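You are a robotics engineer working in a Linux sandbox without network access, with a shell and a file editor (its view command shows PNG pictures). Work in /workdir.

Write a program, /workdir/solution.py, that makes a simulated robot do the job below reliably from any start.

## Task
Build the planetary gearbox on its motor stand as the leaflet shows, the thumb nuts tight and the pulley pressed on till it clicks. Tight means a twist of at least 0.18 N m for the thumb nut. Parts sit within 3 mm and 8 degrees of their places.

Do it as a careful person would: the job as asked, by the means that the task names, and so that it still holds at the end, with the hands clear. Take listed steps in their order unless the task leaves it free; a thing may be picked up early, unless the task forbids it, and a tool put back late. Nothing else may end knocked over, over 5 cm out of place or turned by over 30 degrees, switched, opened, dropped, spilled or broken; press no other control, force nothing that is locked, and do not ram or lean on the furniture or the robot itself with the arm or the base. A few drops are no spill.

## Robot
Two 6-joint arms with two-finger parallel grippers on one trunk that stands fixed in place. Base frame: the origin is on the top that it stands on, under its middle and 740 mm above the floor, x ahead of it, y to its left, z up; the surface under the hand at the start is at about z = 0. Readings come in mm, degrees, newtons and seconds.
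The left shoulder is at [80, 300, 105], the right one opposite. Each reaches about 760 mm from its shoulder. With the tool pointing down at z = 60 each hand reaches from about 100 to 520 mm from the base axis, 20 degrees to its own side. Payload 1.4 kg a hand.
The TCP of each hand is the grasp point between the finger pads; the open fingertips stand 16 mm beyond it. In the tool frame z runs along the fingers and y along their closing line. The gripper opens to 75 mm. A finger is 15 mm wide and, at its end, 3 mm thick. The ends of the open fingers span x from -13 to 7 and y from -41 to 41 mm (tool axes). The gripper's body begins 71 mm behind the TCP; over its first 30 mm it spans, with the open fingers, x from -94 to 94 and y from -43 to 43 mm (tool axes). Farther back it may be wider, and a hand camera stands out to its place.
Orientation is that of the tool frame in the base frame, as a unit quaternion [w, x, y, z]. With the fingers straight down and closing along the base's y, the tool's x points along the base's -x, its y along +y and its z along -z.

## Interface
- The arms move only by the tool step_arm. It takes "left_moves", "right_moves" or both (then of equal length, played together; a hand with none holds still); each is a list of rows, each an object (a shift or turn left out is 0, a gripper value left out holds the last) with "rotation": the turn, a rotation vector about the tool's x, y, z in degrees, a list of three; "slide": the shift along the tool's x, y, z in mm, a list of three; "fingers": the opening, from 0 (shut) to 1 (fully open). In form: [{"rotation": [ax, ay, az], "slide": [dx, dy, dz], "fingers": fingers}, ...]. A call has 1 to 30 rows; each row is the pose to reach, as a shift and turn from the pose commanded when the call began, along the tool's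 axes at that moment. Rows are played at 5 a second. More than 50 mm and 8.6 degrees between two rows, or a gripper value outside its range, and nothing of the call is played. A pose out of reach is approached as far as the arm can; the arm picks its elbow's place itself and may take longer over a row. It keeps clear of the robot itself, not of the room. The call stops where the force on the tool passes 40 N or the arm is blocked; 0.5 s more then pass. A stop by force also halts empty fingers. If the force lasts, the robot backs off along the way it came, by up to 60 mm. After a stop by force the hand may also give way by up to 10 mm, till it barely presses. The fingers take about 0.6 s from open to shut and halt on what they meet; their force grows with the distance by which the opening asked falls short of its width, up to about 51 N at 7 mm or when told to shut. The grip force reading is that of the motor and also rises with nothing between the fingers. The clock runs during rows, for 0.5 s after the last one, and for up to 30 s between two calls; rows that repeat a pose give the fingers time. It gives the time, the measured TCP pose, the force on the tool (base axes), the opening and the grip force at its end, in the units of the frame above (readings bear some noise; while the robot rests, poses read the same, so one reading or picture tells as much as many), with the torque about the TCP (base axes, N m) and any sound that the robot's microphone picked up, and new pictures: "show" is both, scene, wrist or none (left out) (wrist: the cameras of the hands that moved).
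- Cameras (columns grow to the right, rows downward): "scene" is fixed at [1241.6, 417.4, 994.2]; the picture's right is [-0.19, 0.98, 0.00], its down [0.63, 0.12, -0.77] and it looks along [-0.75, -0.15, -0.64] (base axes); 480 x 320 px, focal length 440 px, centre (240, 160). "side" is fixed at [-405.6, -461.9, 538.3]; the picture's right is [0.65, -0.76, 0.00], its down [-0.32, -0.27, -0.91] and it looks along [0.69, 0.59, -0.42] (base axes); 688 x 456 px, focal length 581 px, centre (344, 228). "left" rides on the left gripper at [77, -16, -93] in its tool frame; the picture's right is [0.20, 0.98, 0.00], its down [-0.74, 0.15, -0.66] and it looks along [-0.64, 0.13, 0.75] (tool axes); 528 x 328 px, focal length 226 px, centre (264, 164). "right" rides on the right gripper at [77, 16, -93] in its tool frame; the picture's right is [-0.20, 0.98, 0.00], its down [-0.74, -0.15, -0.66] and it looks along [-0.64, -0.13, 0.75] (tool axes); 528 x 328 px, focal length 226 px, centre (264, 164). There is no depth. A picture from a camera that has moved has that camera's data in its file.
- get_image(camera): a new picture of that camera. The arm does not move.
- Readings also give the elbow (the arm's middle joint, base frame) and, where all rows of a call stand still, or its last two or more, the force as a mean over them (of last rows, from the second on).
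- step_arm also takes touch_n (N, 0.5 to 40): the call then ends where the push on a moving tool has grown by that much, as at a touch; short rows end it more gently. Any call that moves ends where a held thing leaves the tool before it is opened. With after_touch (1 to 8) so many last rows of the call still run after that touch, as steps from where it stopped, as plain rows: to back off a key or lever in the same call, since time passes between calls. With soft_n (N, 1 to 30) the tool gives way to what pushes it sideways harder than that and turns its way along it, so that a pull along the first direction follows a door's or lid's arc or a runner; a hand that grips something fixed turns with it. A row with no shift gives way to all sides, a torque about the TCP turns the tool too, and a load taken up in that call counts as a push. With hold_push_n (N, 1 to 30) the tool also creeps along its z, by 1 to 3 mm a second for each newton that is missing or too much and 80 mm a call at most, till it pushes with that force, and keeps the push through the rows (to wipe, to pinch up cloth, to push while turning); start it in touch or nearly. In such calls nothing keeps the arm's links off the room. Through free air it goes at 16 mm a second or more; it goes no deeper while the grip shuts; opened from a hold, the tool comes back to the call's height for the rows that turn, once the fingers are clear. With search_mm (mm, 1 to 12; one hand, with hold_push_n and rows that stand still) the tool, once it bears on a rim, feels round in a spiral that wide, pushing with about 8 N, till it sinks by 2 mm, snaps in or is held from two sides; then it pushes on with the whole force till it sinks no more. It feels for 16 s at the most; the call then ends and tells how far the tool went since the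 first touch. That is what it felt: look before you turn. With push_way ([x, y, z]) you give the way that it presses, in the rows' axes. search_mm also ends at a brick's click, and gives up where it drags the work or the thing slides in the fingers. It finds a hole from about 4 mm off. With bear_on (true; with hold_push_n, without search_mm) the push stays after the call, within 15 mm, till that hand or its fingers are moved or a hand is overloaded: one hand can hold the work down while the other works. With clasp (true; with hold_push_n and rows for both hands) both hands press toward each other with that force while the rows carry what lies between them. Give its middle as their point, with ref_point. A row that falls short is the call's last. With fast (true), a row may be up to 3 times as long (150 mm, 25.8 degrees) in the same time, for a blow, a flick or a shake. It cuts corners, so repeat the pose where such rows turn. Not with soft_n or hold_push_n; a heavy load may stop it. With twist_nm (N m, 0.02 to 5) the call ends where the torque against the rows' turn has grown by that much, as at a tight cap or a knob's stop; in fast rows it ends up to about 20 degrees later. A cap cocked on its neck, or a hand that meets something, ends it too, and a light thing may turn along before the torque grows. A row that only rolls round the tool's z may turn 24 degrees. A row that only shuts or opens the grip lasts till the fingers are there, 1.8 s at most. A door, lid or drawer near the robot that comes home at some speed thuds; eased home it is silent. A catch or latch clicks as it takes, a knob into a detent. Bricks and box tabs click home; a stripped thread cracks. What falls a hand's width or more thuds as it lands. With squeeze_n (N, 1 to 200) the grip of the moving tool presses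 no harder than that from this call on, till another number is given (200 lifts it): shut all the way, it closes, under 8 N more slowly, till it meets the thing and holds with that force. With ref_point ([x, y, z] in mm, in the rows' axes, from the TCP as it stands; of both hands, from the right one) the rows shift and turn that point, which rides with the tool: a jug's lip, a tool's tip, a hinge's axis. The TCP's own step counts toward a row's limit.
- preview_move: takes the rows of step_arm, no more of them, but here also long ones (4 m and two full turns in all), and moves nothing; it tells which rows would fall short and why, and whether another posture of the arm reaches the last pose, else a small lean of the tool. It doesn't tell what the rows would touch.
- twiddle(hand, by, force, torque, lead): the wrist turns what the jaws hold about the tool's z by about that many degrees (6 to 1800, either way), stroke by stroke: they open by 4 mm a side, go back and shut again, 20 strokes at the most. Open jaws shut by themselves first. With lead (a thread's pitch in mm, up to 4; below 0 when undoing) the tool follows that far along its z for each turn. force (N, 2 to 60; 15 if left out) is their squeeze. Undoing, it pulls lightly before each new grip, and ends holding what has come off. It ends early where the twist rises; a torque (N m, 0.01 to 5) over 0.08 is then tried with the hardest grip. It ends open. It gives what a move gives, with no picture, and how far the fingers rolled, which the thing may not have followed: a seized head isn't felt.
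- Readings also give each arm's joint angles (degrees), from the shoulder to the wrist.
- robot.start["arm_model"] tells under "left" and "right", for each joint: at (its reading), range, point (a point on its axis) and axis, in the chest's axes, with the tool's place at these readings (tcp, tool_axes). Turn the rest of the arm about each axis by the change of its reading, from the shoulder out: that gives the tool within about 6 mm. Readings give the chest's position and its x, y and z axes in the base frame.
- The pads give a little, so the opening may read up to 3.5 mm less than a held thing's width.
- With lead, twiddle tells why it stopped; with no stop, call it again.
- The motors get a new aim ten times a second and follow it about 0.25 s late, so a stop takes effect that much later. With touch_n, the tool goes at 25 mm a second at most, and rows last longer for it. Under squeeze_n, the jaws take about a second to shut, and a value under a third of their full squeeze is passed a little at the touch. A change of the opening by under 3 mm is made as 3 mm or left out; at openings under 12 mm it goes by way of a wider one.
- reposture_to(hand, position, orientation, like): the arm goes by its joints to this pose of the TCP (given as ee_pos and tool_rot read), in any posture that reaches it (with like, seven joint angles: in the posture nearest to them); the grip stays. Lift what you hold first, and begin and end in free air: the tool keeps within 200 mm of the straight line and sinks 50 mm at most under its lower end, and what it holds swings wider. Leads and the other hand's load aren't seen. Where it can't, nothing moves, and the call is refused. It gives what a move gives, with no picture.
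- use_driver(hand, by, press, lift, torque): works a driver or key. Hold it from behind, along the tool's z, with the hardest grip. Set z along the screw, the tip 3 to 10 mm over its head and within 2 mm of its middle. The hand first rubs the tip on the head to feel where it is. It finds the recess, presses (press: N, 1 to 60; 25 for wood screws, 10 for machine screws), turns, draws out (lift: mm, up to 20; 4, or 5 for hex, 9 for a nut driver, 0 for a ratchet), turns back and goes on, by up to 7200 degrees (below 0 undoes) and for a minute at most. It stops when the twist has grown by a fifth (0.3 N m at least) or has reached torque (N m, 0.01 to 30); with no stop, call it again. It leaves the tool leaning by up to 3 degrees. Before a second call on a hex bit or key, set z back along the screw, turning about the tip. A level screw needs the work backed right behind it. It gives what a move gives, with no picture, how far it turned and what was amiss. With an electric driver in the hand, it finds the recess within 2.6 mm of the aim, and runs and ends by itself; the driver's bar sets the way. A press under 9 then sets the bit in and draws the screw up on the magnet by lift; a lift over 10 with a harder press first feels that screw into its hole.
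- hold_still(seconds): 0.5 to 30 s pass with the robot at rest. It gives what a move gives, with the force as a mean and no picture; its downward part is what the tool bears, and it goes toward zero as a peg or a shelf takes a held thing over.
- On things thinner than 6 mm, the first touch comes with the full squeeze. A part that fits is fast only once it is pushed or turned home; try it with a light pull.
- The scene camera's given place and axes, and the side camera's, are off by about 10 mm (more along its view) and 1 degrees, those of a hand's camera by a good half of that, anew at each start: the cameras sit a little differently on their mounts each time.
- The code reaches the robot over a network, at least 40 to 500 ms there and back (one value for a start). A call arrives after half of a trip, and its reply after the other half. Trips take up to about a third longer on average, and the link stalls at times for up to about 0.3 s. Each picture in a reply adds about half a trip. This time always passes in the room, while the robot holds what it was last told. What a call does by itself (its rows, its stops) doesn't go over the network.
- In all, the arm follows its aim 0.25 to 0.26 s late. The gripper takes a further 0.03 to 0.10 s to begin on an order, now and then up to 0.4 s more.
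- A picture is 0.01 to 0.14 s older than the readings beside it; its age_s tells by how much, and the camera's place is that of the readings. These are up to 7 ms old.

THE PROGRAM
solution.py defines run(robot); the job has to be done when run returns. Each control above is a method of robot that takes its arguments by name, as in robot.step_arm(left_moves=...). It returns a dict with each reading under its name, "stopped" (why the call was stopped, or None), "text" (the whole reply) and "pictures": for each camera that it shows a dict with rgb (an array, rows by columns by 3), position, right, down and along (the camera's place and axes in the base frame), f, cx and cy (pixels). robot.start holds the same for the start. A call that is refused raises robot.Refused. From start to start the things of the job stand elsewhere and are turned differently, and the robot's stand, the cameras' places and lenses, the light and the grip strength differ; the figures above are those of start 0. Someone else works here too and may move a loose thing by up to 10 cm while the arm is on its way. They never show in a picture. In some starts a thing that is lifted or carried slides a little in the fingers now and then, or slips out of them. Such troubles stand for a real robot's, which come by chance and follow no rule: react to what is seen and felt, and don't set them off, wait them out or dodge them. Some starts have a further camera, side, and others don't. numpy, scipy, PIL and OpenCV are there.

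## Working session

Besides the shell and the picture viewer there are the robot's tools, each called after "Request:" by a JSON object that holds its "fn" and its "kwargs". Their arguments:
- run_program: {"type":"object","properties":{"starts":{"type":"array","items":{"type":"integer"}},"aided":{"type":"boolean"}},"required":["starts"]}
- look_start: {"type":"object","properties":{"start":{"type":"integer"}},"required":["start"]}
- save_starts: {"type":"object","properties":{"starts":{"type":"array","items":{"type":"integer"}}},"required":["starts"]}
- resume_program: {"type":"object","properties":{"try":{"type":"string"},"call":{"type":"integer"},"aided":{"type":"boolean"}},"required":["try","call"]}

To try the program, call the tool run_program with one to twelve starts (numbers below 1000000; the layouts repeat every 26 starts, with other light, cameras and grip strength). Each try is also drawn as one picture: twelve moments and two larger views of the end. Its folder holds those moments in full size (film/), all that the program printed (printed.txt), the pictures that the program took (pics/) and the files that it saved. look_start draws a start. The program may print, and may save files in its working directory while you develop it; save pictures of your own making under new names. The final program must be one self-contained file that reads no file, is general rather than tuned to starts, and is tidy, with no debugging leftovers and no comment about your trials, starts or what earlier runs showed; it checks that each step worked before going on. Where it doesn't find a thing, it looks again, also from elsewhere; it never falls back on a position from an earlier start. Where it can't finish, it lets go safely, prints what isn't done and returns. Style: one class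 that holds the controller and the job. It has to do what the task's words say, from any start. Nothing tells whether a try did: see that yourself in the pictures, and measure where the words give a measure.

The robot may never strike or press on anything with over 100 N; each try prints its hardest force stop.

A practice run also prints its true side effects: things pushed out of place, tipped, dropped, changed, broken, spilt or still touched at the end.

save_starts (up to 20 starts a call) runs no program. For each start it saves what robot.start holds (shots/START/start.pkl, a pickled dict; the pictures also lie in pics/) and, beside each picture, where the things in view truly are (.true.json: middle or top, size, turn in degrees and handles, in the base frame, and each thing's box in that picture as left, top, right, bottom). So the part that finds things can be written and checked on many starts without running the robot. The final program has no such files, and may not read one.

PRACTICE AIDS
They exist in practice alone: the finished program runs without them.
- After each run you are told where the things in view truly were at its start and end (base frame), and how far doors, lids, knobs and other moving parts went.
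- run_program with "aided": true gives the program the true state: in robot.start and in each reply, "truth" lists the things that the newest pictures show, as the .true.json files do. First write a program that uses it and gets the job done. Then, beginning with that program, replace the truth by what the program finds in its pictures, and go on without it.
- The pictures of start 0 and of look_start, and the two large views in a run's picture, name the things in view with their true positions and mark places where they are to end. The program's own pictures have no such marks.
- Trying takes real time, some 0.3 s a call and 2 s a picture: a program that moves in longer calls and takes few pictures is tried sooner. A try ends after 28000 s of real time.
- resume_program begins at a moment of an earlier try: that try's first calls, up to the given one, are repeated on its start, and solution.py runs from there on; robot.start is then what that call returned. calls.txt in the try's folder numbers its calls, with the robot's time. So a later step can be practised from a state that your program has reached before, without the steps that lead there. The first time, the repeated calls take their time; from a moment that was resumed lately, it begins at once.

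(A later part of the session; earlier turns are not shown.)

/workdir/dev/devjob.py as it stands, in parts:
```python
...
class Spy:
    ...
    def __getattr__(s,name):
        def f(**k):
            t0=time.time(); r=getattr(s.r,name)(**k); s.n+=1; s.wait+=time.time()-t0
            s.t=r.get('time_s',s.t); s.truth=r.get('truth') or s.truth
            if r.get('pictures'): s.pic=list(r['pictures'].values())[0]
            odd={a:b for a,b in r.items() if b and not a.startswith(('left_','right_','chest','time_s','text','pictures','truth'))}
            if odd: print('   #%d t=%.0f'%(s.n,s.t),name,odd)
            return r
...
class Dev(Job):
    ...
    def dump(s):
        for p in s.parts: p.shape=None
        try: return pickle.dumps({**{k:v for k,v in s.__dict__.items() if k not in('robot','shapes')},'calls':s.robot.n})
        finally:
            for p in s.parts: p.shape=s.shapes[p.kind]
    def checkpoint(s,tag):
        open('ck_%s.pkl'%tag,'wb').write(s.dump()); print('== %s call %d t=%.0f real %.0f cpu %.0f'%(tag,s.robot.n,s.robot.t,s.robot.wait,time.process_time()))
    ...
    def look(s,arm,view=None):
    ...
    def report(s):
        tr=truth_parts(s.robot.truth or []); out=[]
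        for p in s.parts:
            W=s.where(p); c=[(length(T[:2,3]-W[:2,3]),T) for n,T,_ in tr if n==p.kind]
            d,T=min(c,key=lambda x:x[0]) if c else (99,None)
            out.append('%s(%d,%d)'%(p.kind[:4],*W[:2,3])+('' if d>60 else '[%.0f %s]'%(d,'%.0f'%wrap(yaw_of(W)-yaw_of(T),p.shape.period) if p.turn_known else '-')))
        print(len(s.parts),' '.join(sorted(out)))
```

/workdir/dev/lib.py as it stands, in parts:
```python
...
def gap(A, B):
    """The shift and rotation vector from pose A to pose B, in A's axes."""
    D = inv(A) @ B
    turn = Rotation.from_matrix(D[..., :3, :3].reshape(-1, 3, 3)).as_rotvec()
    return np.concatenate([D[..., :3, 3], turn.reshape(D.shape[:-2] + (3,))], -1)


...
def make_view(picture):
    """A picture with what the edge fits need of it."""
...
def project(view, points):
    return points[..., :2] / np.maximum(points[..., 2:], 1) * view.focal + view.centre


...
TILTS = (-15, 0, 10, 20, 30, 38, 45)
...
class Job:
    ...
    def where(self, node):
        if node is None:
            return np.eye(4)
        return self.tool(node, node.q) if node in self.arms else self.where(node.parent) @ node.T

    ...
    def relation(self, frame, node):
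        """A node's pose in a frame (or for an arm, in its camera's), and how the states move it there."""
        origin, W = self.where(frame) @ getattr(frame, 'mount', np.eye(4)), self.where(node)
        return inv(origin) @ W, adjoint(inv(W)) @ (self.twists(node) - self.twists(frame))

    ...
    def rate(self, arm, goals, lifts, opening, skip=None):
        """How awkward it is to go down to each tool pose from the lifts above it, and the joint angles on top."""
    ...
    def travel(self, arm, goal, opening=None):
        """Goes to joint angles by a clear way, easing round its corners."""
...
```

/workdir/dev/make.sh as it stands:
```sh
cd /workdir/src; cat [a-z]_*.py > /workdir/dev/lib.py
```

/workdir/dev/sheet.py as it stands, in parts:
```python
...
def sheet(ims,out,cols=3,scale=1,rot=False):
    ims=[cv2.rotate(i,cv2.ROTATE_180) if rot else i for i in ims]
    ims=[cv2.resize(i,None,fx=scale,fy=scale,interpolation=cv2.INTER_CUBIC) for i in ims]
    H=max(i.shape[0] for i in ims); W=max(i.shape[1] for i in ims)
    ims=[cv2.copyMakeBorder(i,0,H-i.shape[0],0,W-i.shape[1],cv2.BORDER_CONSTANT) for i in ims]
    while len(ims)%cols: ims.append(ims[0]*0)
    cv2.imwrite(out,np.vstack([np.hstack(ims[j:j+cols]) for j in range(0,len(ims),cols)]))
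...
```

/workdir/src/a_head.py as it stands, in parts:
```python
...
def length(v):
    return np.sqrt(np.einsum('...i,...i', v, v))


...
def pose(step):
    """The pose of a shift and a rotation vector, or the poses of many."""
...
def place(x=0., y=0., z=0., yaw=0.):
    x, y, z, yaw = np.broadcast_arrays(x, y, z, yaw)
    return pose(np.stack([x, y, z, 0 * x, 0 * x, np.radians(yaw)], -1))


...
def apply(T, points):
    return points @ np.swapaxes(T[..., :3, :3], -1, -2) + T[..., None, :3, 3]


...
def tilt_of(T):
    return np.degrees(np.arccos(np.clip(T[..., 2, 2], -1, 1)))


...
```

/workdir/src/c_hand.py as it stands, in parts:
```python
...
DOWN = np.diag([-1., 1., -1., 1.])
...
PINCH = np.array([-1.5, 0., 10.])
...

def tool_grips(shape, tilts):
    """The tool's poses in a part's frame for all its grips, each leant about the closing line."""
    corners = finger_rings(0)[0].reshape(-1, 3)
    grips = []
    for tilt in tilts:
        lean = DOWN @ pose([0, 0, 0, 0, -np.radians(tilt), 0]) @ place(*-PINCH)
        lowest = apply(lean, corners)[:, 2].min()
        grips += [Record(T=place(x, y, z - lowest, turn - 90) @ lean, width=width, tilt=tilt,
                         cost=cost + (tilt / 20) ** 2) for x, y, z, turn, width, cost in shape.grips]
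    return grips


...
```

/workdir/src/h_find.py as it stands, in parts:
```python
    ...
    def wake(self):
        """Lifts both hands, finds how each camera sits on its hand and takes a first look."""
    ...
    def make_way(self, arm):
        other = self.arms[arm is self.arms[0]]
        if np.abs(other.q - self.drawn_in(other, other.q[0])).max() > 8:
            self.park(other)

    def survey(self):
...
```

Request:
{"fn": "run_program", "kwargs": {"starts": [0,14], "aided": true}}

```text
start 0: the program ran to its end; ended at 94 s after 47 calls; force stops 0; side effects: none; picture: runs/012_start0/film.png
truly, at the start (base frame, mm): gearbox motor stand middle [256.0, 202.0, 61.0], turned 69.0 degrees; planet carrier middle [101.0, 621.0, 12.0], turned 119.0 degrees; sun gear middle [295.0, -263.0, 7.0], turned 133.0 degrees; planet gear middle [190.0, -99.0, 7.0], turned -130.0 degrees; planet gear middle [288.0, 81.0, 7.0], turned -3.0 degrees; planet gear middle [339.0, -35.0, 7.0], turned -12.0 degrees; ring gear middle [330.0, 415.0, 12.0], turned -86.0 degrees; geared carrier plate middle [30.0, 448.0, 12.0], turned 177.0 degrees; planet carrier middle [327.0, 621.0, 12.0], turned -120.0 degrees; planet gear middle [312.0, -169.0, 7.0], turned 52.0 degrees; planet gear middle [190.0, 72.0, 7.0], turned -56.0 degrees; planet gear middle [428.0, -135.0, 7.0], turned 46.0 degrees; ring gear middle [192.0, 378.0, 12.0], turned -88.0 degrees; output plate middle [176.0, 501.0, 18.0], turned -160.0 degrees; gearbox cover middle [430.0, 125.0, 7.0], turned -17.0 degrees; ball bearing middle [422.0, 7.0, 5.0], turned -82.0 degrees
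truly, at the end (base frame, mm): gearbox motor stand middle [256.0, 202.0, 61.0], turned 69.0 degrees; planet carrier middle [101.0, 621.0, 12.0], turned 119.0 degrees; sun gear middle [295.0, -263.0, 7.0], turned 133.0 degrees; planet gear middle [190.0, -99.0, 7.0], turned -130.0 degrees; planet gear middle [288.0, 81.0, 7.0], turned -3.0 degrees; planet gear middle [339.0, -35.0, 7.0], turned -12.0 degrees; ring gear middle [330.0, 415.0, 12.0], turned -86.0 degrees; geared carrier plate middle [30.0, 448.0, 12.0], turned 177.0 degrees; planet carrier middle [327.0, 621.0, 12.0], turned -120.0 degrees; planet gear middle [312.0, -169.0, 7.0], turned 52.0 degrees; planet gear middle [190.0, 72.0, 7.0], turned -56.0 degrees; planet gear middle [428.0, -135.0, 7.0], turned 46.0 degrees; ring gear middle [192.0, 378.0, 12.0], turned -88.0 degrees; output plate middle [176.0, 501.0, 18.0], turned -160.0 degrees; gearbox cover middle [430.0, 125.0, 7.0], turned -17.0 degrees; ball bearing middle [422.0, 7.0, 5.0], turned -82.0 degrees
urn about the tool's z of": [130.0, -130.0]}
   #26 t=51 step_arm {"right joints allow a turn about the tool's z of": [130.0, -130.0]}
 look 15 r [140. -25. 112.  81.  90.   0.] ri56 ou73 pu78 nu77  
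   #28 t=56 step_arm {"right joints allow a turn about the tool's z of": [120.0, -120.0]}
 look 16 r [80. 31. 61. 62. 90. -0.] st62 ri62 co78 ri62 ou63 pl71 ca69  
   #30 t=63 step_arm {"right joints allow a turn about the tool's z of": [120.0, -130.0]}
   #31 t=67 step_arm {"left joints allow a turn about the tool's z of": [130.0, -130.0]}
 look 17 l [-121.  -25.  112.   81.   90.   -1.] ca90  
   #33 t=69 step_arm {"left joints allow a turn about the tool's z of": [130.0, -30.0]}
 look 18 l [-140.  -25.  112.   81.   90.   -1.]   
   #35 t=74 step_arm {"right joints allow a turn about the tool's z of": [120.0, -120.0]}
 look 19 r [60. 32. 59. 63. 90.  0.] st66 co80 ri62 ri57 ou74 ca70 ca69 be87  
   #37 t=77 step_arm {"right joints allow a turn about the tool's z of": [120.0, -120.0]}
 look 20 r [80.  6. 87. 76. 90.  0.] co77 ri47 pu82 pl58 pl61 pl54 nu76 be78  
   #39 t=80 step_arm {"right joints allow a turn about the tool's z of": [130.0, -130.0]}
 look 21 r [100. -24. 111.  81.  90.   1.] st63 co74 pl60 pu74 pl63 nu74 pl49 pl56 nu79 pl49 nu71 be65  
   #41 t=84 step_arm {"right joints allow a turn about the tool's z of": [120.0, -120.0]}
 look 22 r [40. 31. 60. 63. 90. -0.] co81 be93  
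   #43 t=87 step_arm {"right joints allow a turn about the tool's z of": [120.0, -120.0]}
 look 23 r [59.  5. 88. 76. 90.  0.] st61 co72 ri59 ri52 pu83 ou72 pl64 pl59 pl58 ca78 pl53 ca65 pl58 nu79 be75  
   #45 t=91 step_arm {"right joints allow a turn about the tool's z of": [130.0, -130.0]}
   #46 t=94 step_arm {"left joints allow a turn about the tool's z of": [130.0, -130.0]}
 look 24 l [-61. -25. 113.  82.  90.   0.] ri70 ri72 ou85 ca86 ca82 ge75  
20 bear(414,0)[11 -] carr(100,610)[6 -0] carr(326,622)[6 -1] cove(428,116)[10 -0] gear(30,444)[7 -0] nut(103,-80) nut(212,-3) nut(241,-209) outp(177,500)[7 -1] plan(181,-104)[10 -] plan(181,67)[9 -] plan(279,75)[10 -] plan(302,-174)[11 -] plan(330,-41)[11 -] plan(418,-141)[11 -] pull(70,61) ring(186,367)[7 -1] ring(324,403)[8 0] stan(252,206)[8 -1] sun(285,-269)[11 -]
== survey call 47 t=94 real 63 cpu 13
[ 0.58  0.89 -0.06  1.11  0.29  5.73] [-0.22  0.76 -2.91 -0.08 -0.98 -0.05] [ 0.6  -0.12 -0.98 -0.1  -0.33 -0.07]
[0.2  0.46 0.14 2.36 1.98 3.28] [ 1.05 -5.6  -2.13 -0.19 -0.69  0.02] [ 0.21  0.3  -0.5   0.2  -0.07  0.  ]

start 14: the program ran to its end; ended at 42 s after 23 calls; force stops 0; side effects: none; picture: runs/012_start14/film.png
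truly, at the start (base frame, mm): gearbox motor stand middle [395.0, 227.0, 61.0], turned 166.0 degrees; planet carrier middle [382.0, 539.0, 12.0], turned 97.0 degrees; sun gear middle [644.0, 35.0, 7.0], turned 141.0 degrees; planet gear middle [375.0, -245.0, 7.0], turned 90.0 degrees; planet gear middle [83.0, -83.0, 7.0], turned -68.0 degrees; planet gear middle [216.0, 171.0, 7.0], turned 134.0 degrees; ring gear middle [430.0, 401.0, 12.0], turned -87.0 degrees; geared carrier plate middle [216.0, 255.0, 12.0], turned -112.0 degrees; planet carrier middle [481.0, 534.0, 12.0], turned -25.0 degrees; planet gear middle [116.0, 142.0, 7.0], turned 156.0 degrees; planet gear middle [267.0, -36.0, 7.0], turned 104.0 degrees; planet gear middle [574.0, -23.0, 7.0], turned -12.0 degrees; ring gear middle [283.0, 391.0, 12.0], turned -90.0 degrees; output plate middle [141.0, 428.0, 18.0], turned 125.0 degrees; gearbox cover middle [343.0, 65.0, 7.0], turned -85.0 degrees; ball bearing middle [163.0, -43.0, 5.0], turned 82.0 degrees
truly, at the end (base frame, mm): gearbox motor stand middle [395.0, 227.0, 61.0], turned 166.0 degrees; planet carrier middle [382.0, 539.0, 12.0], turned 97.0 degrees; sun gear middle [644.0, 35.0, 7.0], turned 141.0 degrees; planet gear middle [375.0, -245.0, 7.0], turned 90.0 degrees; planet gear middle [83.0, -83.0, 7.0], turned -68.0 degrees; planet gear middle [216.0, 171.0, 7.0], turned 134.0 degrees; ring gear middle [430.0, 401.0, 12.0], turned -87.0 degrees; geared carrier plate middle [216.0, 255.0, 12.0], turned -112.0 degrees; planet carrier middle [481.0, 534.0, 12.0], turned -25.0 degrees; planet gear middle [116.0, 142.0, 7.0], turned 156.0 degrees; planet gear middle [267.0, -36.0, 7.0], turned 104.0 degrees; planet gear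 middle [574.0, -23.0, 7.0], turned -12.0 degrees; ring gear middle [283.0, 391.0, 12.0], turned -90.0 degrees; output plate middle [141.0, 428.0, 18.0], turned 125.0 degrees; gearbox cover middle [343.0, 65.0, 7.0], turned -85.0 degrees; ball bearing middle [163.0, -43.0, 5.0], turned 82.0 degrees
 look 3 l [  0. -25. 112.  83.  90.   0.] st59 ri59 ca74 ca73 pl41 pl63 ge73 co76 ri61 BAD ['sun 0.42 c0.49 s1 e1.0 x0.4']
 look 4 r [ 0. 26. 74. 81. 89.  1.] pl59 su56 pl66 nu84 nu79 pu81  
 look 5 r [ 0. 21. 70. 85. 89.  1.] pu77 pl64 nu77 nu81 pl56 su52  
 look 6 r [ -0. -24. 111.  83.  89.  -0.] co79 pu90 pl52 nu73 pl45 nu71 su44 nu82 pl65  
16 carr(381,534)[3 0] carr(472,540)[3 -0] cove(342,61)[3 0] gear(217,263)[2 -0] nut(226,-165) nut(423,-122) nut(462,-204) plan(216,172)[2 -] plan(266,-33)[2 -] plan(375,-242)[3 -] plan(572,-20)[3 -] pull(463,-303) ring(281,387)[3 0] ring(428,397)[3 0] stan(384,231)[2 1] sun(641,38)[4 -]
   #9 t=19 step_arm {"left joints allow a turn about the tool's z of": [120.0, -120.0]}
 look 7 l [-40.   5.  88.  77.  90.  -0.] ri68 ca76 ca77  
   #11 t=21 step_arm {"left joints allow a turn about the tool's z of": [120.0, -120.0]}
 look 8 l [-60.  31.  61.  63.  90.  -0.]   
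   #13 t=25 step_arm {"left joints allow a turn about the tool's z of": [130.0, -130.0]}
   #14 t=28 step_arm {"right joints allow a turn about the tool's z of": [120.0, -120.0]}
 look 9 r [40. 31. 61. 62. 89. -0.] co87 st62 ri59 ca61 ca68 pl60 su52  
   #16 t=33 step_arm {"right joints allow a turn about the tool's z of": [130.0, -130.0]}
   #17 t=34 step_arm {"left joints allow a turn about the tool's z of": [130.0, -130.0]}
 look 10 l [-40. -25. 112.  82.  90.  -0.] ri63 st66 ri62 ca73 ca74 ou79  
   #19 t=37 step_arm {"left joints allow a turn about the tool's z of": [120.0, -120.0]}
 look 11 l [-80.   4.  89.  77.  90.  -0.]   
   #21 t=40 step_arm {"left joints allow a turn about the tool's z of": [130.0, -130.0]}
   #22 t=42 step_arm {"right joints allow a turn about the tool's z of": [130.0, -130.0]}
 look 12 r [ 40. -25. 112.  82.  89.  -0.] co74 st59 ri58 ri51 ge62 ou71 pl53 pl57 ca62 pu86 ca62 nu81 pl51 nu72 nu71 pl67 be91 pl57  
20 bear(162,-42)[1 -] carr(380,533)[3 0] carr(470,539)[4 -0] cove(343,59)[1 0] gear(217,262)[2 -0] nut(226,-166) nut(423,-124) nut(462,-205) outp(142,422)[3 0] plan(114,142)[2 -] plan(215,171)[1 -] plan(266,-35)[1 -] plan(376,-243)[2 -] plan(573,-21)[2 -] plan(83,-82)[0 -] pull(463,-305) ring(280,386)[3 0] ring(427,396)[4 0] stan(383,230)[2 1] sun(642,36)[2 -]
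== survey call 23 t=42 real 28 cpu 7
[-0.14  0.37 -0.24  0.62 -0.81 -3.11] [ 0.89  0.92 -0.84  0.01 -0.24  0.01] [ 0.19  0.01 -0.46  0.05 -0.14  0.04]
[ 0.36  0.26 -0.14  0.19  0.6  -3.64] [ 2.48  2.03 -1.66 -0.1  -0.36  0.03] [ 0.51  0.34 -1.18  0.17 -0.24 -0.09]
```

```bash
cd /workdir; sed -i "s/if b and not a.startswith((/if b and 'allow a turn' not in a and not a.startswith((/" dev/devjob.py; grep -v "allow a turn" runs/012_start0/printed.txt | head -40; cat dev/sheet.py
```

```text
 look 1 l [ 1. 25. 73. 82. 89.  1.] ri70 co82  
 look 2 l [ 1. 19. 71. 85. 89.  1.] ri69 co81  
 look 3 l [  0. -25. 112.  83.  90.   0.] ri64 co79 pl68 ri67 st70 ou88 be85 ca83  
 look 4 r [ 0. 26. 74. 81. 89.  0.] pl68  
 look 5 r [ 1. 20. 71. 85. 89. -0.] pl64  
 look 6 r [  1. -25. 112.  83.  90.   0.] pl55 be74 nu80 pl65 pl60 su58  
13 bear(415,0)[9 -] carr(327,622)[6 -] cove(429,116)[9 -0] nut(244,-207) outp(178,499)[6 -1] plan(281,75)[9 -] plan(306,-173)[7 -] plan(332,-39)[8 -] plan(421,-140)[8 -] ring(187,366)[7 -0] ring(325,403)[7 0] stan(254,206)[7 -1] sun(289,-267)[7 -]
 look 7 l [-60.   4.  89.  76.  90.  -1.] ca83 ca86  
 look 8 l [-80.   4.  89.  76.  90.  -1.] ca86 ca88  
 look 9 l [-60.  31.  61.  63.  90.  -0.]   
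 look 10 l [ 19. -24. 111.  81.  89.   0.] st71 ri70 ri67 co77 pl62 pl60 be74 pl55 pl69 nu84  
 look 11 l [ 40. -25. 111.  82.  90.  -0.] st69 ri72 ri70 co80 pl64 pl57 pl50 nu78 pl51 pl48 su54 nu60 nu77 pl60  
 look 12 l [ 80. -25. 111.  82.  90.   0.] st70 co78 pl59 pl57 pl50 pl51 nu76 be68 nu73 pl47 pu90  
 look 13 l [80.  5. 89. 76. 90.  0.] co86 pl62 pl66 pl58 nu72 nu82 pl49 be80 pl51  
 look 14 l [80. 32. 60. 63. 90.  0.] pl62 su58 pl65 nu82  
 look 15 r [140. -25. 112.  81.  90.   0.] ri56 ou73 pu78 nu77  
 look 16 r [80. 31. 61. 62. 90. -0.] st62 ri62 co78 ri62 ou63 pl71 ca69  
 look 17 l [-121.  -25.  112.   81.   90.   -1.] ca90  
 look 18 l [-140.  -25.  112.   81.   90.   -1.]   
 look 19 r [60. 32. 59. 63. 90.  0.] st66 co80 ri62 ri57 ou74 ca70 ca69 be87  
 look 20 r [80.  6. 87. 76. 90.  0.] co77 ri47 pu82 pl58 pl61 pl54 nu76 be78  
 look 21 r [100. -24. 111.  81.  90.   1.] st63 co74 pl60 pu74 pl63 nu74 pl49 pl56 nu79 pl49 nu71 be65  
 look 22 r [40. 31. 60. 63. 90. -0.] co81 be93  
 look 23 r [59.  5. 88. 76. 90.  0.] st61 co72 ri59 ri52 pu83 ou72 pl64 pl59 pl58 ca78 pl53 ca65 pl58 nu79 be75  
 look 24 l [-61. -25. 113.  82.  90.   0.] ri70 ri72 ou85 ca86 ca82 ge75  
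20 bear(414,0)[11 -] carr(100,610)[6 -0] carr(326,622)[6 -1] cove(428,116)[10 -0] gear(30,444)[7 -0] nut(103,-80) nut(212,-3) nut(241,-209) outp(177,500)[7 -1] plan(181,-104)[10 -] plan(181,67)[9 -] plan(279,75)[10 -] plan(302,-174)[11 -] plan(330,-41)[11 -] plan(418,-141)[11 -] pull(70,61) ring(186,367)[7 -1] ring(324,403)[8 0] stan(252,206)[8 -1] sun(285,-269)[11 -]
== survey call 47 t=94 real 63 cpu 13
[ 0.58  0.89 -0.06  1.11  0.29  5.73] [-0.22  0.76 -2.91 -0.08 -0.98 -0.05] [ 0.6  -0.12 -0.98 -0.1  -0.33 -0.07]
[0.2  0.46 0.14 2.36 1.98 3.28] [ 1.05 -5.6  -2.13 -0.19 -0.69  0.02] [ 0.21  0.3  -0.5   0.2  -0.07  0.  ]
import sys, cv2, numpy as np, glob
def sheet(ims,out,cols=3,scale=1,rot=False):
    ims=[cv2.rotate(i,cv2.ROTATE_180) if rot else i for i in ims]
    ims=[cv2.resize(i,None,fx=scale,fy=scale,interpolation=cv2.INTER_CUBIC) for i in ims]
    H=max(i.shape[0] for i in ims); W=max(i.shape[1] for i in ims)
    ims=[cv2.copyMakeBorder(i,0,H-i.shape[0],0,W-i.shape[1],cv2.BORDER_CONSTANT) for i in ims]
    while len(ims)%cols: ims.append(ims[0]*0)
    cv2.imwrite(out,np.vstack([np.hstack(ims[j:j+cols]) for j in range(0,len(ims),cols)]))
if __name__=='__main__':
    out=sys.argv[1]; cols=int(sys.argv[2]); sc=float(sys.argv[3]); rot=int(sys.argv[4])
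    sheet([cv2.imread(f) for f in sys.argv[5:]],out,cols,sc,rot)
```

View /workdir/runs/012_start0/film.png

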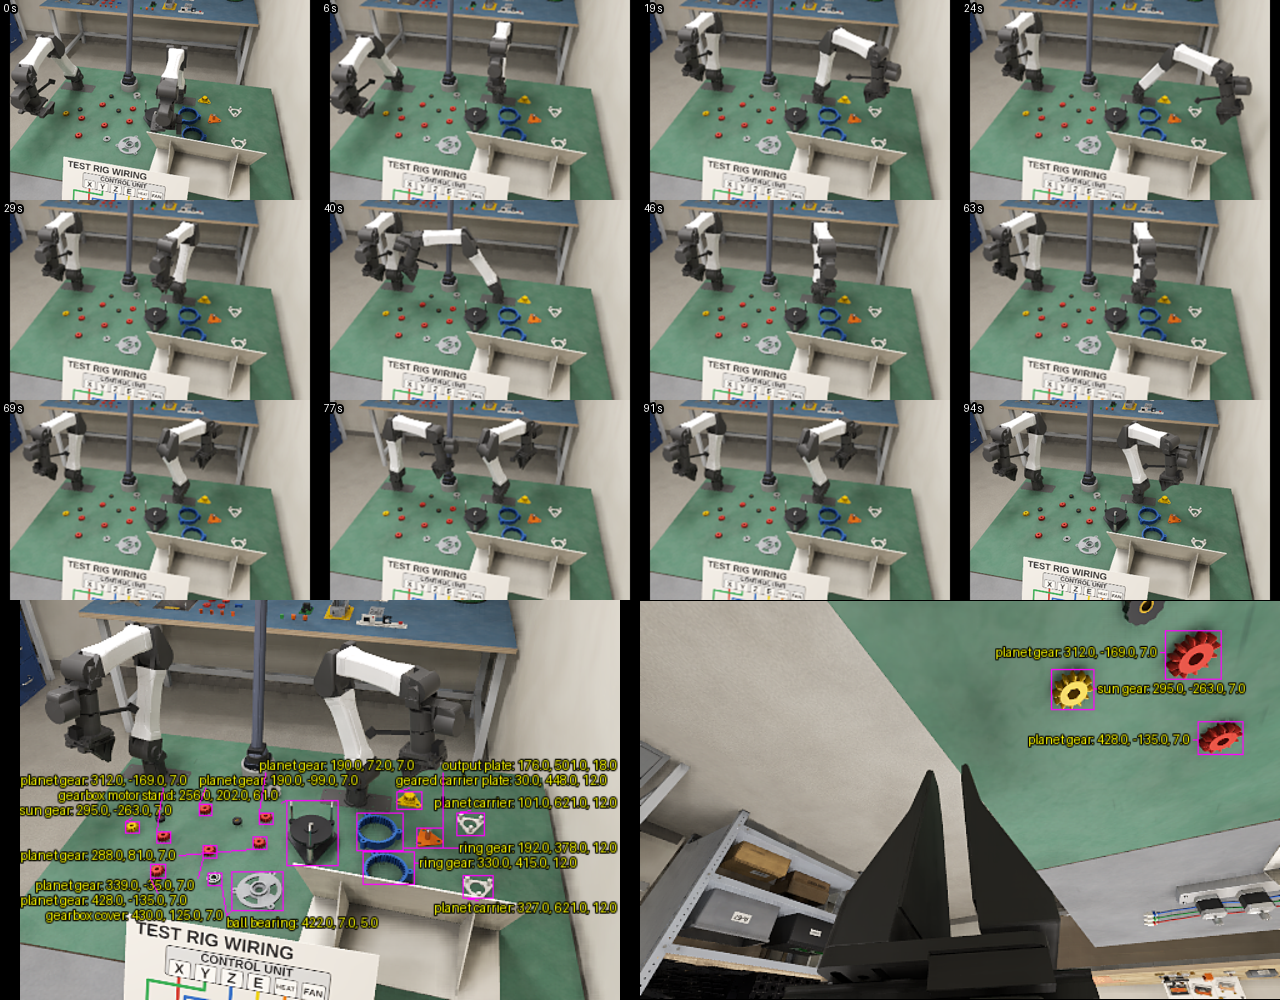

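```bash
cd /workdir; cat >> src/h_find.py <<'E'

    def inspect(self, point, arms, aim=(35., 0., 45.), avoid=()):
        """Looks from close by at a point, which is to lie at aim in the tool frame; gives the parts measured."""
        goals = np.array([place(*point, turn) @ leant(tilt) @ place(*-np.array(aim))
                          for turn in range(0, 360, 20) for tilt in TILTS])
        options = []
        for arm in arms:
            costs, qs = self.rate(arm, goals, (0,), 14)
            costs += np.abs(qs - arm.q).max(1) / 40 + np.radians(tilt_of(goals @ DOWN)) * 2
            for T in avoid:
                costs += 30 * np.maximum(1 - length(gap(T, goals)[:, 3:]), 0)
            options.append((costs.min(), arm, qs[costs.argmin()]))
        cost, arm, q = min(options, key=lambda option: option[0])
        if not np.isfinite(cost):
            return []
        self.make_way(arm)
        self.travel(arm, q, None if arm.load else 14)
        return self.look(arm)
E
python3 - <<'E'
p='/workdir/src/c_hand.py'; s=open(p).read()
s=s.replace('''def tool_grips(''','''def leant(tilt):
    """The tool's turn when it points down, leant about its closing line so that it reaches farther."""
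    return DOWN @ pose([0, 0, 0, 0, -np.radians(tilt), 0])


def tool_grips(''').replace("lean = DOWN @ pose([0, 0, 0, 0, -np.radians(tilt), 0]) @ place(*-PINCH)","lean = leant(tilt) @ place(*-PINCH)")
open(p,'w').write(s)
E
sh dev/make.sh
cat > solution.py <<'E'
import sys; sys.path.insert(0,'/workdir/dev')
from devjob import *
def run(robot):
    j=Dev(robot)
    j.wake(); j.survey(); j.report(); j.checkpoint('survey')
    j.verbose=True
    arm=min(j.arms,key=lambda a:length(gap(a.foot,j.stand.T)[:2]))
    avoid=[];log=[]
    for k in range(3):
        j.inspect(apply(j.stand.T,np.array([[0,0,70.]]))[0],[arm],avoid=avoid,aim=(35.,0,45.) if k<2 else (20.,0,30.))
        avoid.append(j.where(arm))
        log.append((j.robot.pic,j.relation(arm,j.stand)[0]))
    pickle.dump(log,open('shaft.pkl','wb'))
    j.checkpoint('stand')
E
```

```text
(no output)
```

Request:
{"fn": "run_program", "kwargs": {"starts": [1,3,8,23], "aided": true}}

```text
start 1: the program ran to its end; ended at 66 s after 39 calls; force stops 0; side effects: none; picture: runs/013_start1/film.png
truly, at the start (base frame, mm): gearbox motor stand middle [331.0, 153.0, 61.0], turned 114.0 degrees; planet carrier middle [253.0, 536.0, 12.0], turned 26.0 degrees; sun gear middle [206.0, 160.0, 7.0], turned 91.0 degrees; planet gear middle [135.0, -35.0, 7.0], turned -115.0 degrees; planet gear middle [149.0, -220.0, 7.0], turned -5.0 degrees; planet gear middle [449.0, -128.0, 7.0], turned 22.0 degrees; ring gear middle [473.0, 332.0, 12.0], turned -104.0 degrees; geared carrier plate middle [418.0, 656.0, 12.0], turned -168.0 degrees; planet carrier middle [386.0, 472.0, 12.0], turned 170.0 degrees; planet gear middle [325.0, 299.0, 7.0], turned -119.0 degrees; planet gear middle [121.0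, 42.0, 7.0], turned -85.0 degrees; planet gear middle [494.0, -19.0, 7.0], turned -109.0 degrees; ring gear middle [257.0, 397.0, 12.0], turned -179.0 degrees; output plate middle [244.0, 664.0, 18.0], turned 148.0 degrees; gearbox cover middle [385.0, -25.0, 7.0], turned -87.0 degrees; ball bearing middle [49.0, -90.0, 5.0], turned -70.0 degrees
truly, at the end (base frame, mm): gearbox motor stand middle [331.0, 153.0, 61.0], turned 114.0 degrees; planet carrier middle [253.0, 536.0, 12.0], turned 26.0 degrees; sun gear middle [206.0, 160.0, 7.0], turned 91.0 degrees; planet gear middle [135.0, -35.0, 7.0], turned -115.0 degrees; planet gear middle [149.0, -220.0, 7.0], turned -5.0 degrees; planet gear middle [449.0, -128.0, 7.0], turned 22.0 degrees; ring gear middle [473.0, 332.0, 12.0], turned -104.0 degrees; geared carrier plate middle [418.0, 656.0, 12.0], turned -168.0 degrees; planet carrier middle [386.0, 472.0, 12.0], turned 170.0 degrees; planet gear middle [325.0, 299.0, 7.0], turned -119.0 degrees; planet gear middle [121.0, 42.0, 7.0], turned -85.0 degrees; planet gear middle [494.0, -19.0, 7.0], turned -109.0 degrees; ring gear middle [257.0, 397.0, 12.0], turned -179.0 degrees; output plate middle [244.0, 664.0, 18.0], turned 148.0 degrees; gearbox cover middle [385.0, -25.0, 7.0], turned -87.0 degrees; ball bearing middle [49.0, -90.0, 5.0], turned -70.0 degrees
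21 bear(48,-93)[4 -] carr(253,528)[8 -1] carr(400,464)[9 -1] cove(385,-37)[6 -1] gear(434,652)[11 -1] nut(281,-137) nut(286,-13) nut(453,-255) outp(259,657)[9 -0] plan(121,38)[3 -] plan(135,-39)[4 -] plan(146,-224)[5 -] plan(329,294)[6 -] plan(447,-134)[7 -] plan(493,-25)[7 -] plan(493,-26)[7 -] pull(353,-226) ring(256,392)[7 -1] ring(475,319)[8 -0] stan(329,157)[6 -0] sun(208,156)[5 -]
== survey call 33 t=54 real 37 cpu 9
 look 18 l [ 30.  25.  74.  81.  92. -12.] st73 co80 ri75 nu82 pu69 pl56 nu72 nu64  
 look 19 l [19. 22. 82. 79. 92. 36.] st72 ri67 ri73 ca83 ge65 pl65  
 look 20 l [ 22.   8. 101.  76. 101. 100.] st68 ri66 su70 pl58  
== stand call 39 t=66 real 45 cpu 11

start 3: the program ran to its end; ended at 105 s after 43 calls; force stops 0; side effects: none; picture: runs/013_start3/film.png
truly, at the start (base frame, mm): gearbox motor stand middle [202.0, -173.0, 61.0], turned -38.0 degrees; planet carrier middle [543.0, -396.0, 12.0], turned -35.0 degrees; sun gear middle [343.0, 16.0, 7.0], turned 12.0 degrees; planet gear middle [222.0, -73.0, 7.0], turned 23.0 degrees; planet gear middle [406.0, -134.0, 7.0], turned -60.0 degrees; planet gear middle [-30.0, 224.0, 7.0], turned 73.0 degrees; ring gear middle [322.0, -388.0, 12.0], turned 130.0 degrees; geared carrier plate middle [641.0, -348.0, 12.0], turned -4.0 degrees; planet carrier middle [595.0, -489.0, 12.0], turned -162.0 degrees; planet gear middle [-88.0, -72.0, 7.0], turned 138.0 degrees; planet gear middle [-9.0, 116.0, 7.0], turned -2.0 degrees; planet gear middle [262.0, -11.0, 7.0], turned 95.0 degrees; ring gear middle [478.0, -213.0, 12.0], turned 142.0 degrees; output plate middle [429.0, -485.0, 18.0], turned 167.0 degrees; gearbox cover middle [99.0, -119.0, 7.0], turned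 -138.0 degrees; ball bearing middle [226.0, 204.0, 5.0], turned 165.0 degrees
truly, at the end (base frame, mm): gearbox motor stand middle [202.0, -173.0, 61.0], turned -38.0 degrees; planet carrier middle [543.0, -396.0, 12.0], turned -35.0 degrees; sun gear middle [343.0, 16.0, 7.0], turned 12.0 degrees; planet gear middle [222.0, -73.0, 7.0], turned 23.0 degrees; planet gear middle [406.0, -134.0, 7.0], turned -60.0 degrees; planet gear middle [-30.0, 224.0, 7.0], turned 73.0 degrees; ring gear middle [322.0, -388.0, 12.0], turned 130.0 degrees; geared carrier plate middle [641.0, -348.0, 12.0], turned -4.0 degrees; planet carrier middle [595.0, -489.0, 12.0], turned -162.0 degrees; planet gear middle [-88.0, -72.0, 7.0], turned 138.0 degrees; planet gear middle [-9.0, 116.0, 7.0], turned -2.0 degrees; planet gear middle [262.0, -11.0, 7.0], turned 95.0 degrees; ring gear middle [478.0, -213.0, 12.0], turned 142.0 degrees; output plate middle [429.0, -485.0, 18.0], turned 167.0 degrees; gearbox cover middle [99.0, -119.0, 7.0], turned -138.0 degrees; ball bearing middle [226.0, 204.0, 5.0], turned 165.0 degrees
20 bear(228,201)[3 -] carr(539,-394)[4 -] carr(604,-489)[4 0] cove(95,-125)[3 0] gear(635,-350)[4 0] nut(-28,-144) nut(-78,61) nut(283,109) outp(438,-489)[4 0] plan(-28,225)[2 -] plan(-6,113)[3 -] plan(-86,-74)[3 -] plan(224,-74)[3 -] plan(263,-13)[3 -] plan(407,-136)[3 -] pull(130,27) ring(319,-385)[3 0] ring(474,-210)[3 -0] stan(212,-182)[3 0] sun(344,13)[3 -]
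== survey call 37 t=91 real 59 cpu 15
 look 20 r [ 43.  -1. 108.  75.  90. -13.] st66 co84 ri70 pl64 pu85 pl59 pl58 su62 be67  
 look 21 r [ 22.  -5. 111.  75.  90.  44.] st70 ri65 ri67 ou86 ge59 pl61  
 look 22 r [ 51. -51. 145.  47. 111.  26.] st68 ri74 ri60 ca73 pl64 ge54 ca67 pl61 pl54 su56 nu63  
== stand call 43 t=104 real 67 cpu 17

start 8: the program ran to its end; ended at 109 s after 42 calls; force stops 0; side effects: none; picture: runs/013_start8/film.png
truly, at the start (base frame, mm): gearbox motor stand middle [226.0, -12.0, 61.0], turned -19.0 degrees; planet carrier middle [550.0, -21.0, 12.0], turned 6.0 degrees; sun gear middle [30.0, 163.0, 7.0], turned 150.0 degrees; planet gear middle [-30.0, -293.0, 7.0], turned -41.0 degrees; planet gear middle [235.0, -137.0, 7.0], turned -82.0 degrees; planet gear middle [-92.0, -36.0, 7.0], turned -86.0 degrees; ring gear middle [398.0, -140.0, 12.0], turned 170.0 degrees; geared carrier plate middle [386.0, 175.0, 12.0], turned 44.0 degrees; planet carrier middle [651.0, -20.0, 12.0], turned -145.0 degrees; planet gear middle [140.0, 146.0, 7.0], turned 10.0 degrees; planet gear middle [-167.0, -20.0, 7.0], turned -83.0 degrees; planet gear middle [-266.0, -114.0, 7.0], turned 76.0 degrees; ring gear middle [391.0, 17.0, 12.0], turned -180.0 degrees; output plate middle [546.0, 196.0, 18.0], turned 126.0 degrees; gearbox cover middle [-32.0, -151.0, 7.0], turned -160.0 degrees; ball bearing middle [92.0, -120.0, 5.0], turned -148.0 degrees
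truly, at the end (base frame, mm): gearbox motor stand middle [226.0, -12.0, 61.0], turned -19.0 degrees; planet carrier middle [550.0, -21.0, 12.0], turned 6.0 degrees; sun gear middle [30.0, 163.0, 7.0], turned 150.0 degrees; planet gear middle [-30.0, -293.0, 7.0], turned -41.0 degrees; planet gear middle [235.0, -137.0, 7.0], turned -82.0 degrees; planet gear middle [-92.0, -36.0, 7.0], turned -86.0 degrees; ring gear middle [398.0, -140.0, 12.0], turned 170.0 degrees; geared carrier plate middle [386.0, 175.0, 12.0], turned 44.0 degrees; planet carrier middle [651.0, -20.0, 12.0], turned -145.0 degrees; planet gear middle [140.0, 146.0, 7.0], turned 10.0 degrees; planet gear middle [-167.0, -20.0, 7.0], turned -83.0 degrees; planet gear middle [-266.0, -114.0, 7.0], turned 76.0 degrees; ring gear middle [391.0, 17.0, 12.0], turned -180.0 degrees; output plate middle [546.0, 196.0, 18.0], turned 126.0 degrees; gearbox cover middle [-32.0, -151.0, 7.0], turned -160.0 degrees; ball bearing middle [92.0, -120.0, 5.0], turned -148.0 degrees
20 bear(91,-118)[2 -] carr(543,-19)[2 -0] carr(658,-13)[3 -0] cove(-39,-151)[2 -0] gear(381,172)[2 -0] nut(-198,75) nut(110,37) nut(117,-220) outp(550,192)[2 -0] plan(-167,-19)[1 -] plan(-265,-111)[2 -0] plan(-30,-291)[1 -] plan(-92,-34)[1 -] plan(139,147)[1 -] plan(235,-134)[2 -] pull(-238,-202) ring(384,18)[2 0] ring(391,-136)[2 0] stan(235,-14)[1 0] sun(29,164)[2 -]
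== survey call 42 t=108 real 67 cpu 12
== stand call 42 t=108 real 67 cpu 12

start 23: the program ran to its end; ended at 92 s after 45 calls; force stops 0; side effects: none; picture: runs/013_start23/film.png
truly, at the start (base frame, mm): gearbox motor stand middle [362.0, 30.0, 61.0], turned -28.0 degrees; planet carrier middle [671.0, 55.0, 12.0], turned -79.0 degrees; sun gear middle [-32.0, -100.0, 7.0], turned -176.0 degrees; planet gear middle [314.0, -119.0, 7.0], turned -166.0 degrees; planet gear middle [297.0, -182.0, 7.0], turned -171.0 degrees; planet gear middle [211.0, 103.0, 7.0], turned 89.0 degrees; ring gear middle [528.0, -73.0, 12.0], turned -180.0 degrees; geared carrier plate middle [639.0, 273.0, 12.0], turned 169.0 degrees; planet carrier middle [756.0, -46.0, 12.0], turned 96.0 degrees; planet gear middle [149.0, 187.0, 7.0], turned 67.0 degrees; planet gear middle [184.0, 17.0, 7.0], turned 175.0 degrees; planet gear middle [251.0, 221.0, 7.0], turned -21.0 degrees; ring gear middle [541.0, 67.0, 12.0], turned -180.0 degrees; output plate middle [384.0, 195.0, 18.0], turned 151.0 degrees; gearbox cover middle [192.0, -83.0, 7.0], turned -178.0 degrees; ball bearing middle [-97.0, -8.0, 5.0], turned -51.0 degrees
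truly, at the end (base frame, mm): gearbox motor stand middle [362.0, 30.0, 61.0], turned -28.0 degrees; planet carrier middle [671.0, 55.0, 12.0], turned -79.0 degrees; sun gear middle [-32.0, -100.0, 7.0], turned -176.0 degrees; planet gear middle [314.0, -119.0, 7.0], turned -166.0 degrees; planet gear middle [297.0, -182.0, 7.0], turned -171.0 degrees; planet gear middle [211.0, 103.0, 7.0], turned 89.0 degrees; ring gear middle [528.0, -73.0, 12.0], turned -180.0 degrees; geared carrier plate middle [639.0, 273.0, 12.0], turned 169.0 degrees; planet carrier middle [756.0, -46.0, 12.0], turned 96.0 degrees; planet gear middle [149.0, 187.0, 7.0], turned 67.0 degrees; planet gear middle [184.0, 17.0, 7.0], turned 175.0 degrees; planet gear middle [251.0, 221.0, 7.0], turned -21.0 degrees; ring gear middle [541.0, 67.0, 12.0], turned -180.0 degrees; output plate middle [384.0, 195.0, 18.0], turned 151.0 degrees; gearbox cover middle [192.0, -83.0, 7.0], turned -178.0 degrees; ball bearing middle [-97.0, -8.0, 5.0], turned -51.0 degrees
20 bear(-103,-4)[7 -] carr(665,57)[6 -1] carr(751,-59)[8 -1] cove(180,-82)[5 -1] gear(644,267)[5 -1] nut(-110,128) nut(156,108) nut(37,-79) outp(388,189)[3 -0] plan(145,188)[3 -] plan(179,18)[4 -] plan(207,103)[4 -1] plan(249,221)[2 -] plan(290,-182)[7 -] plan(307,-119)[6 -] pull(72,83) ring(515,-75)[6 -1] ring(530,64)[5 -1] stan(366,24)[4 -1] sun(-39,-96)[8 -]
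== survey call 39 t=79 real 53 cpu 14
 look 21 l [41. 26. 72. 63. 90.  1.] st63 ri59 ri60 ca72 ca68 pl64 pl63  
 look 22 l [36. 38. 53. 83. 97. 55.] st67 ri64 ri60 ou84 ca79 ca75  
 look 23 l [ 26.  22.  90.  66.  76. 105.] st59 ri69 ou71 pl64 pl57 pl55 pl57 nu73  
== stand call 45 t=91 real 61 cpu 17
```

```bash
cd /workdir; python3 - <<'E'
import sys; sys.path.insert(0,'/workdir/dev')
from devjob import *
from sheet import sheet
ims=[]
for st in 1,3,23:
    for pic,T in pickle.load(open('runs/013_start%d/shaft.pkl'%st,'rb')):
        v=make_view(pic)
        # rectified top view in stand frame at z=72
        g=np.stack(np.meshgrid(np.linspace(-22,22,330),np.linspace(22,-22,330),[72.]),-1)[:,:,0]
        px=project(v,apply(T,g.reshape(-1,3))).reshape(330,330,2).astype(np.float32)
        im=cv2.remap(pic['rgb'],px[...,0],px[...,1],cv2.INTER_CUBIC)
        ims.append(np.uint8(255*(im[:,:,::-1]/255.)**0.6))
sheet(ims,'view/shaft.png',3)
s=pickle.load(open('shots/8/start.pkl','rb')); print(s['arm_model']['left']['point'][0],s['arm_model']['right']['point'][0],s['chest position'],s['chest axes'])
E
```

```text
[60.0, 300.0, -40.9] [60.0, -300.0, -40.9] [0.2, -0.2, 105.0] [[1.0, 0.0, 0.0], [0.0, 1.0, 0.0], [0.0, 0.0, 1.0]]
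```

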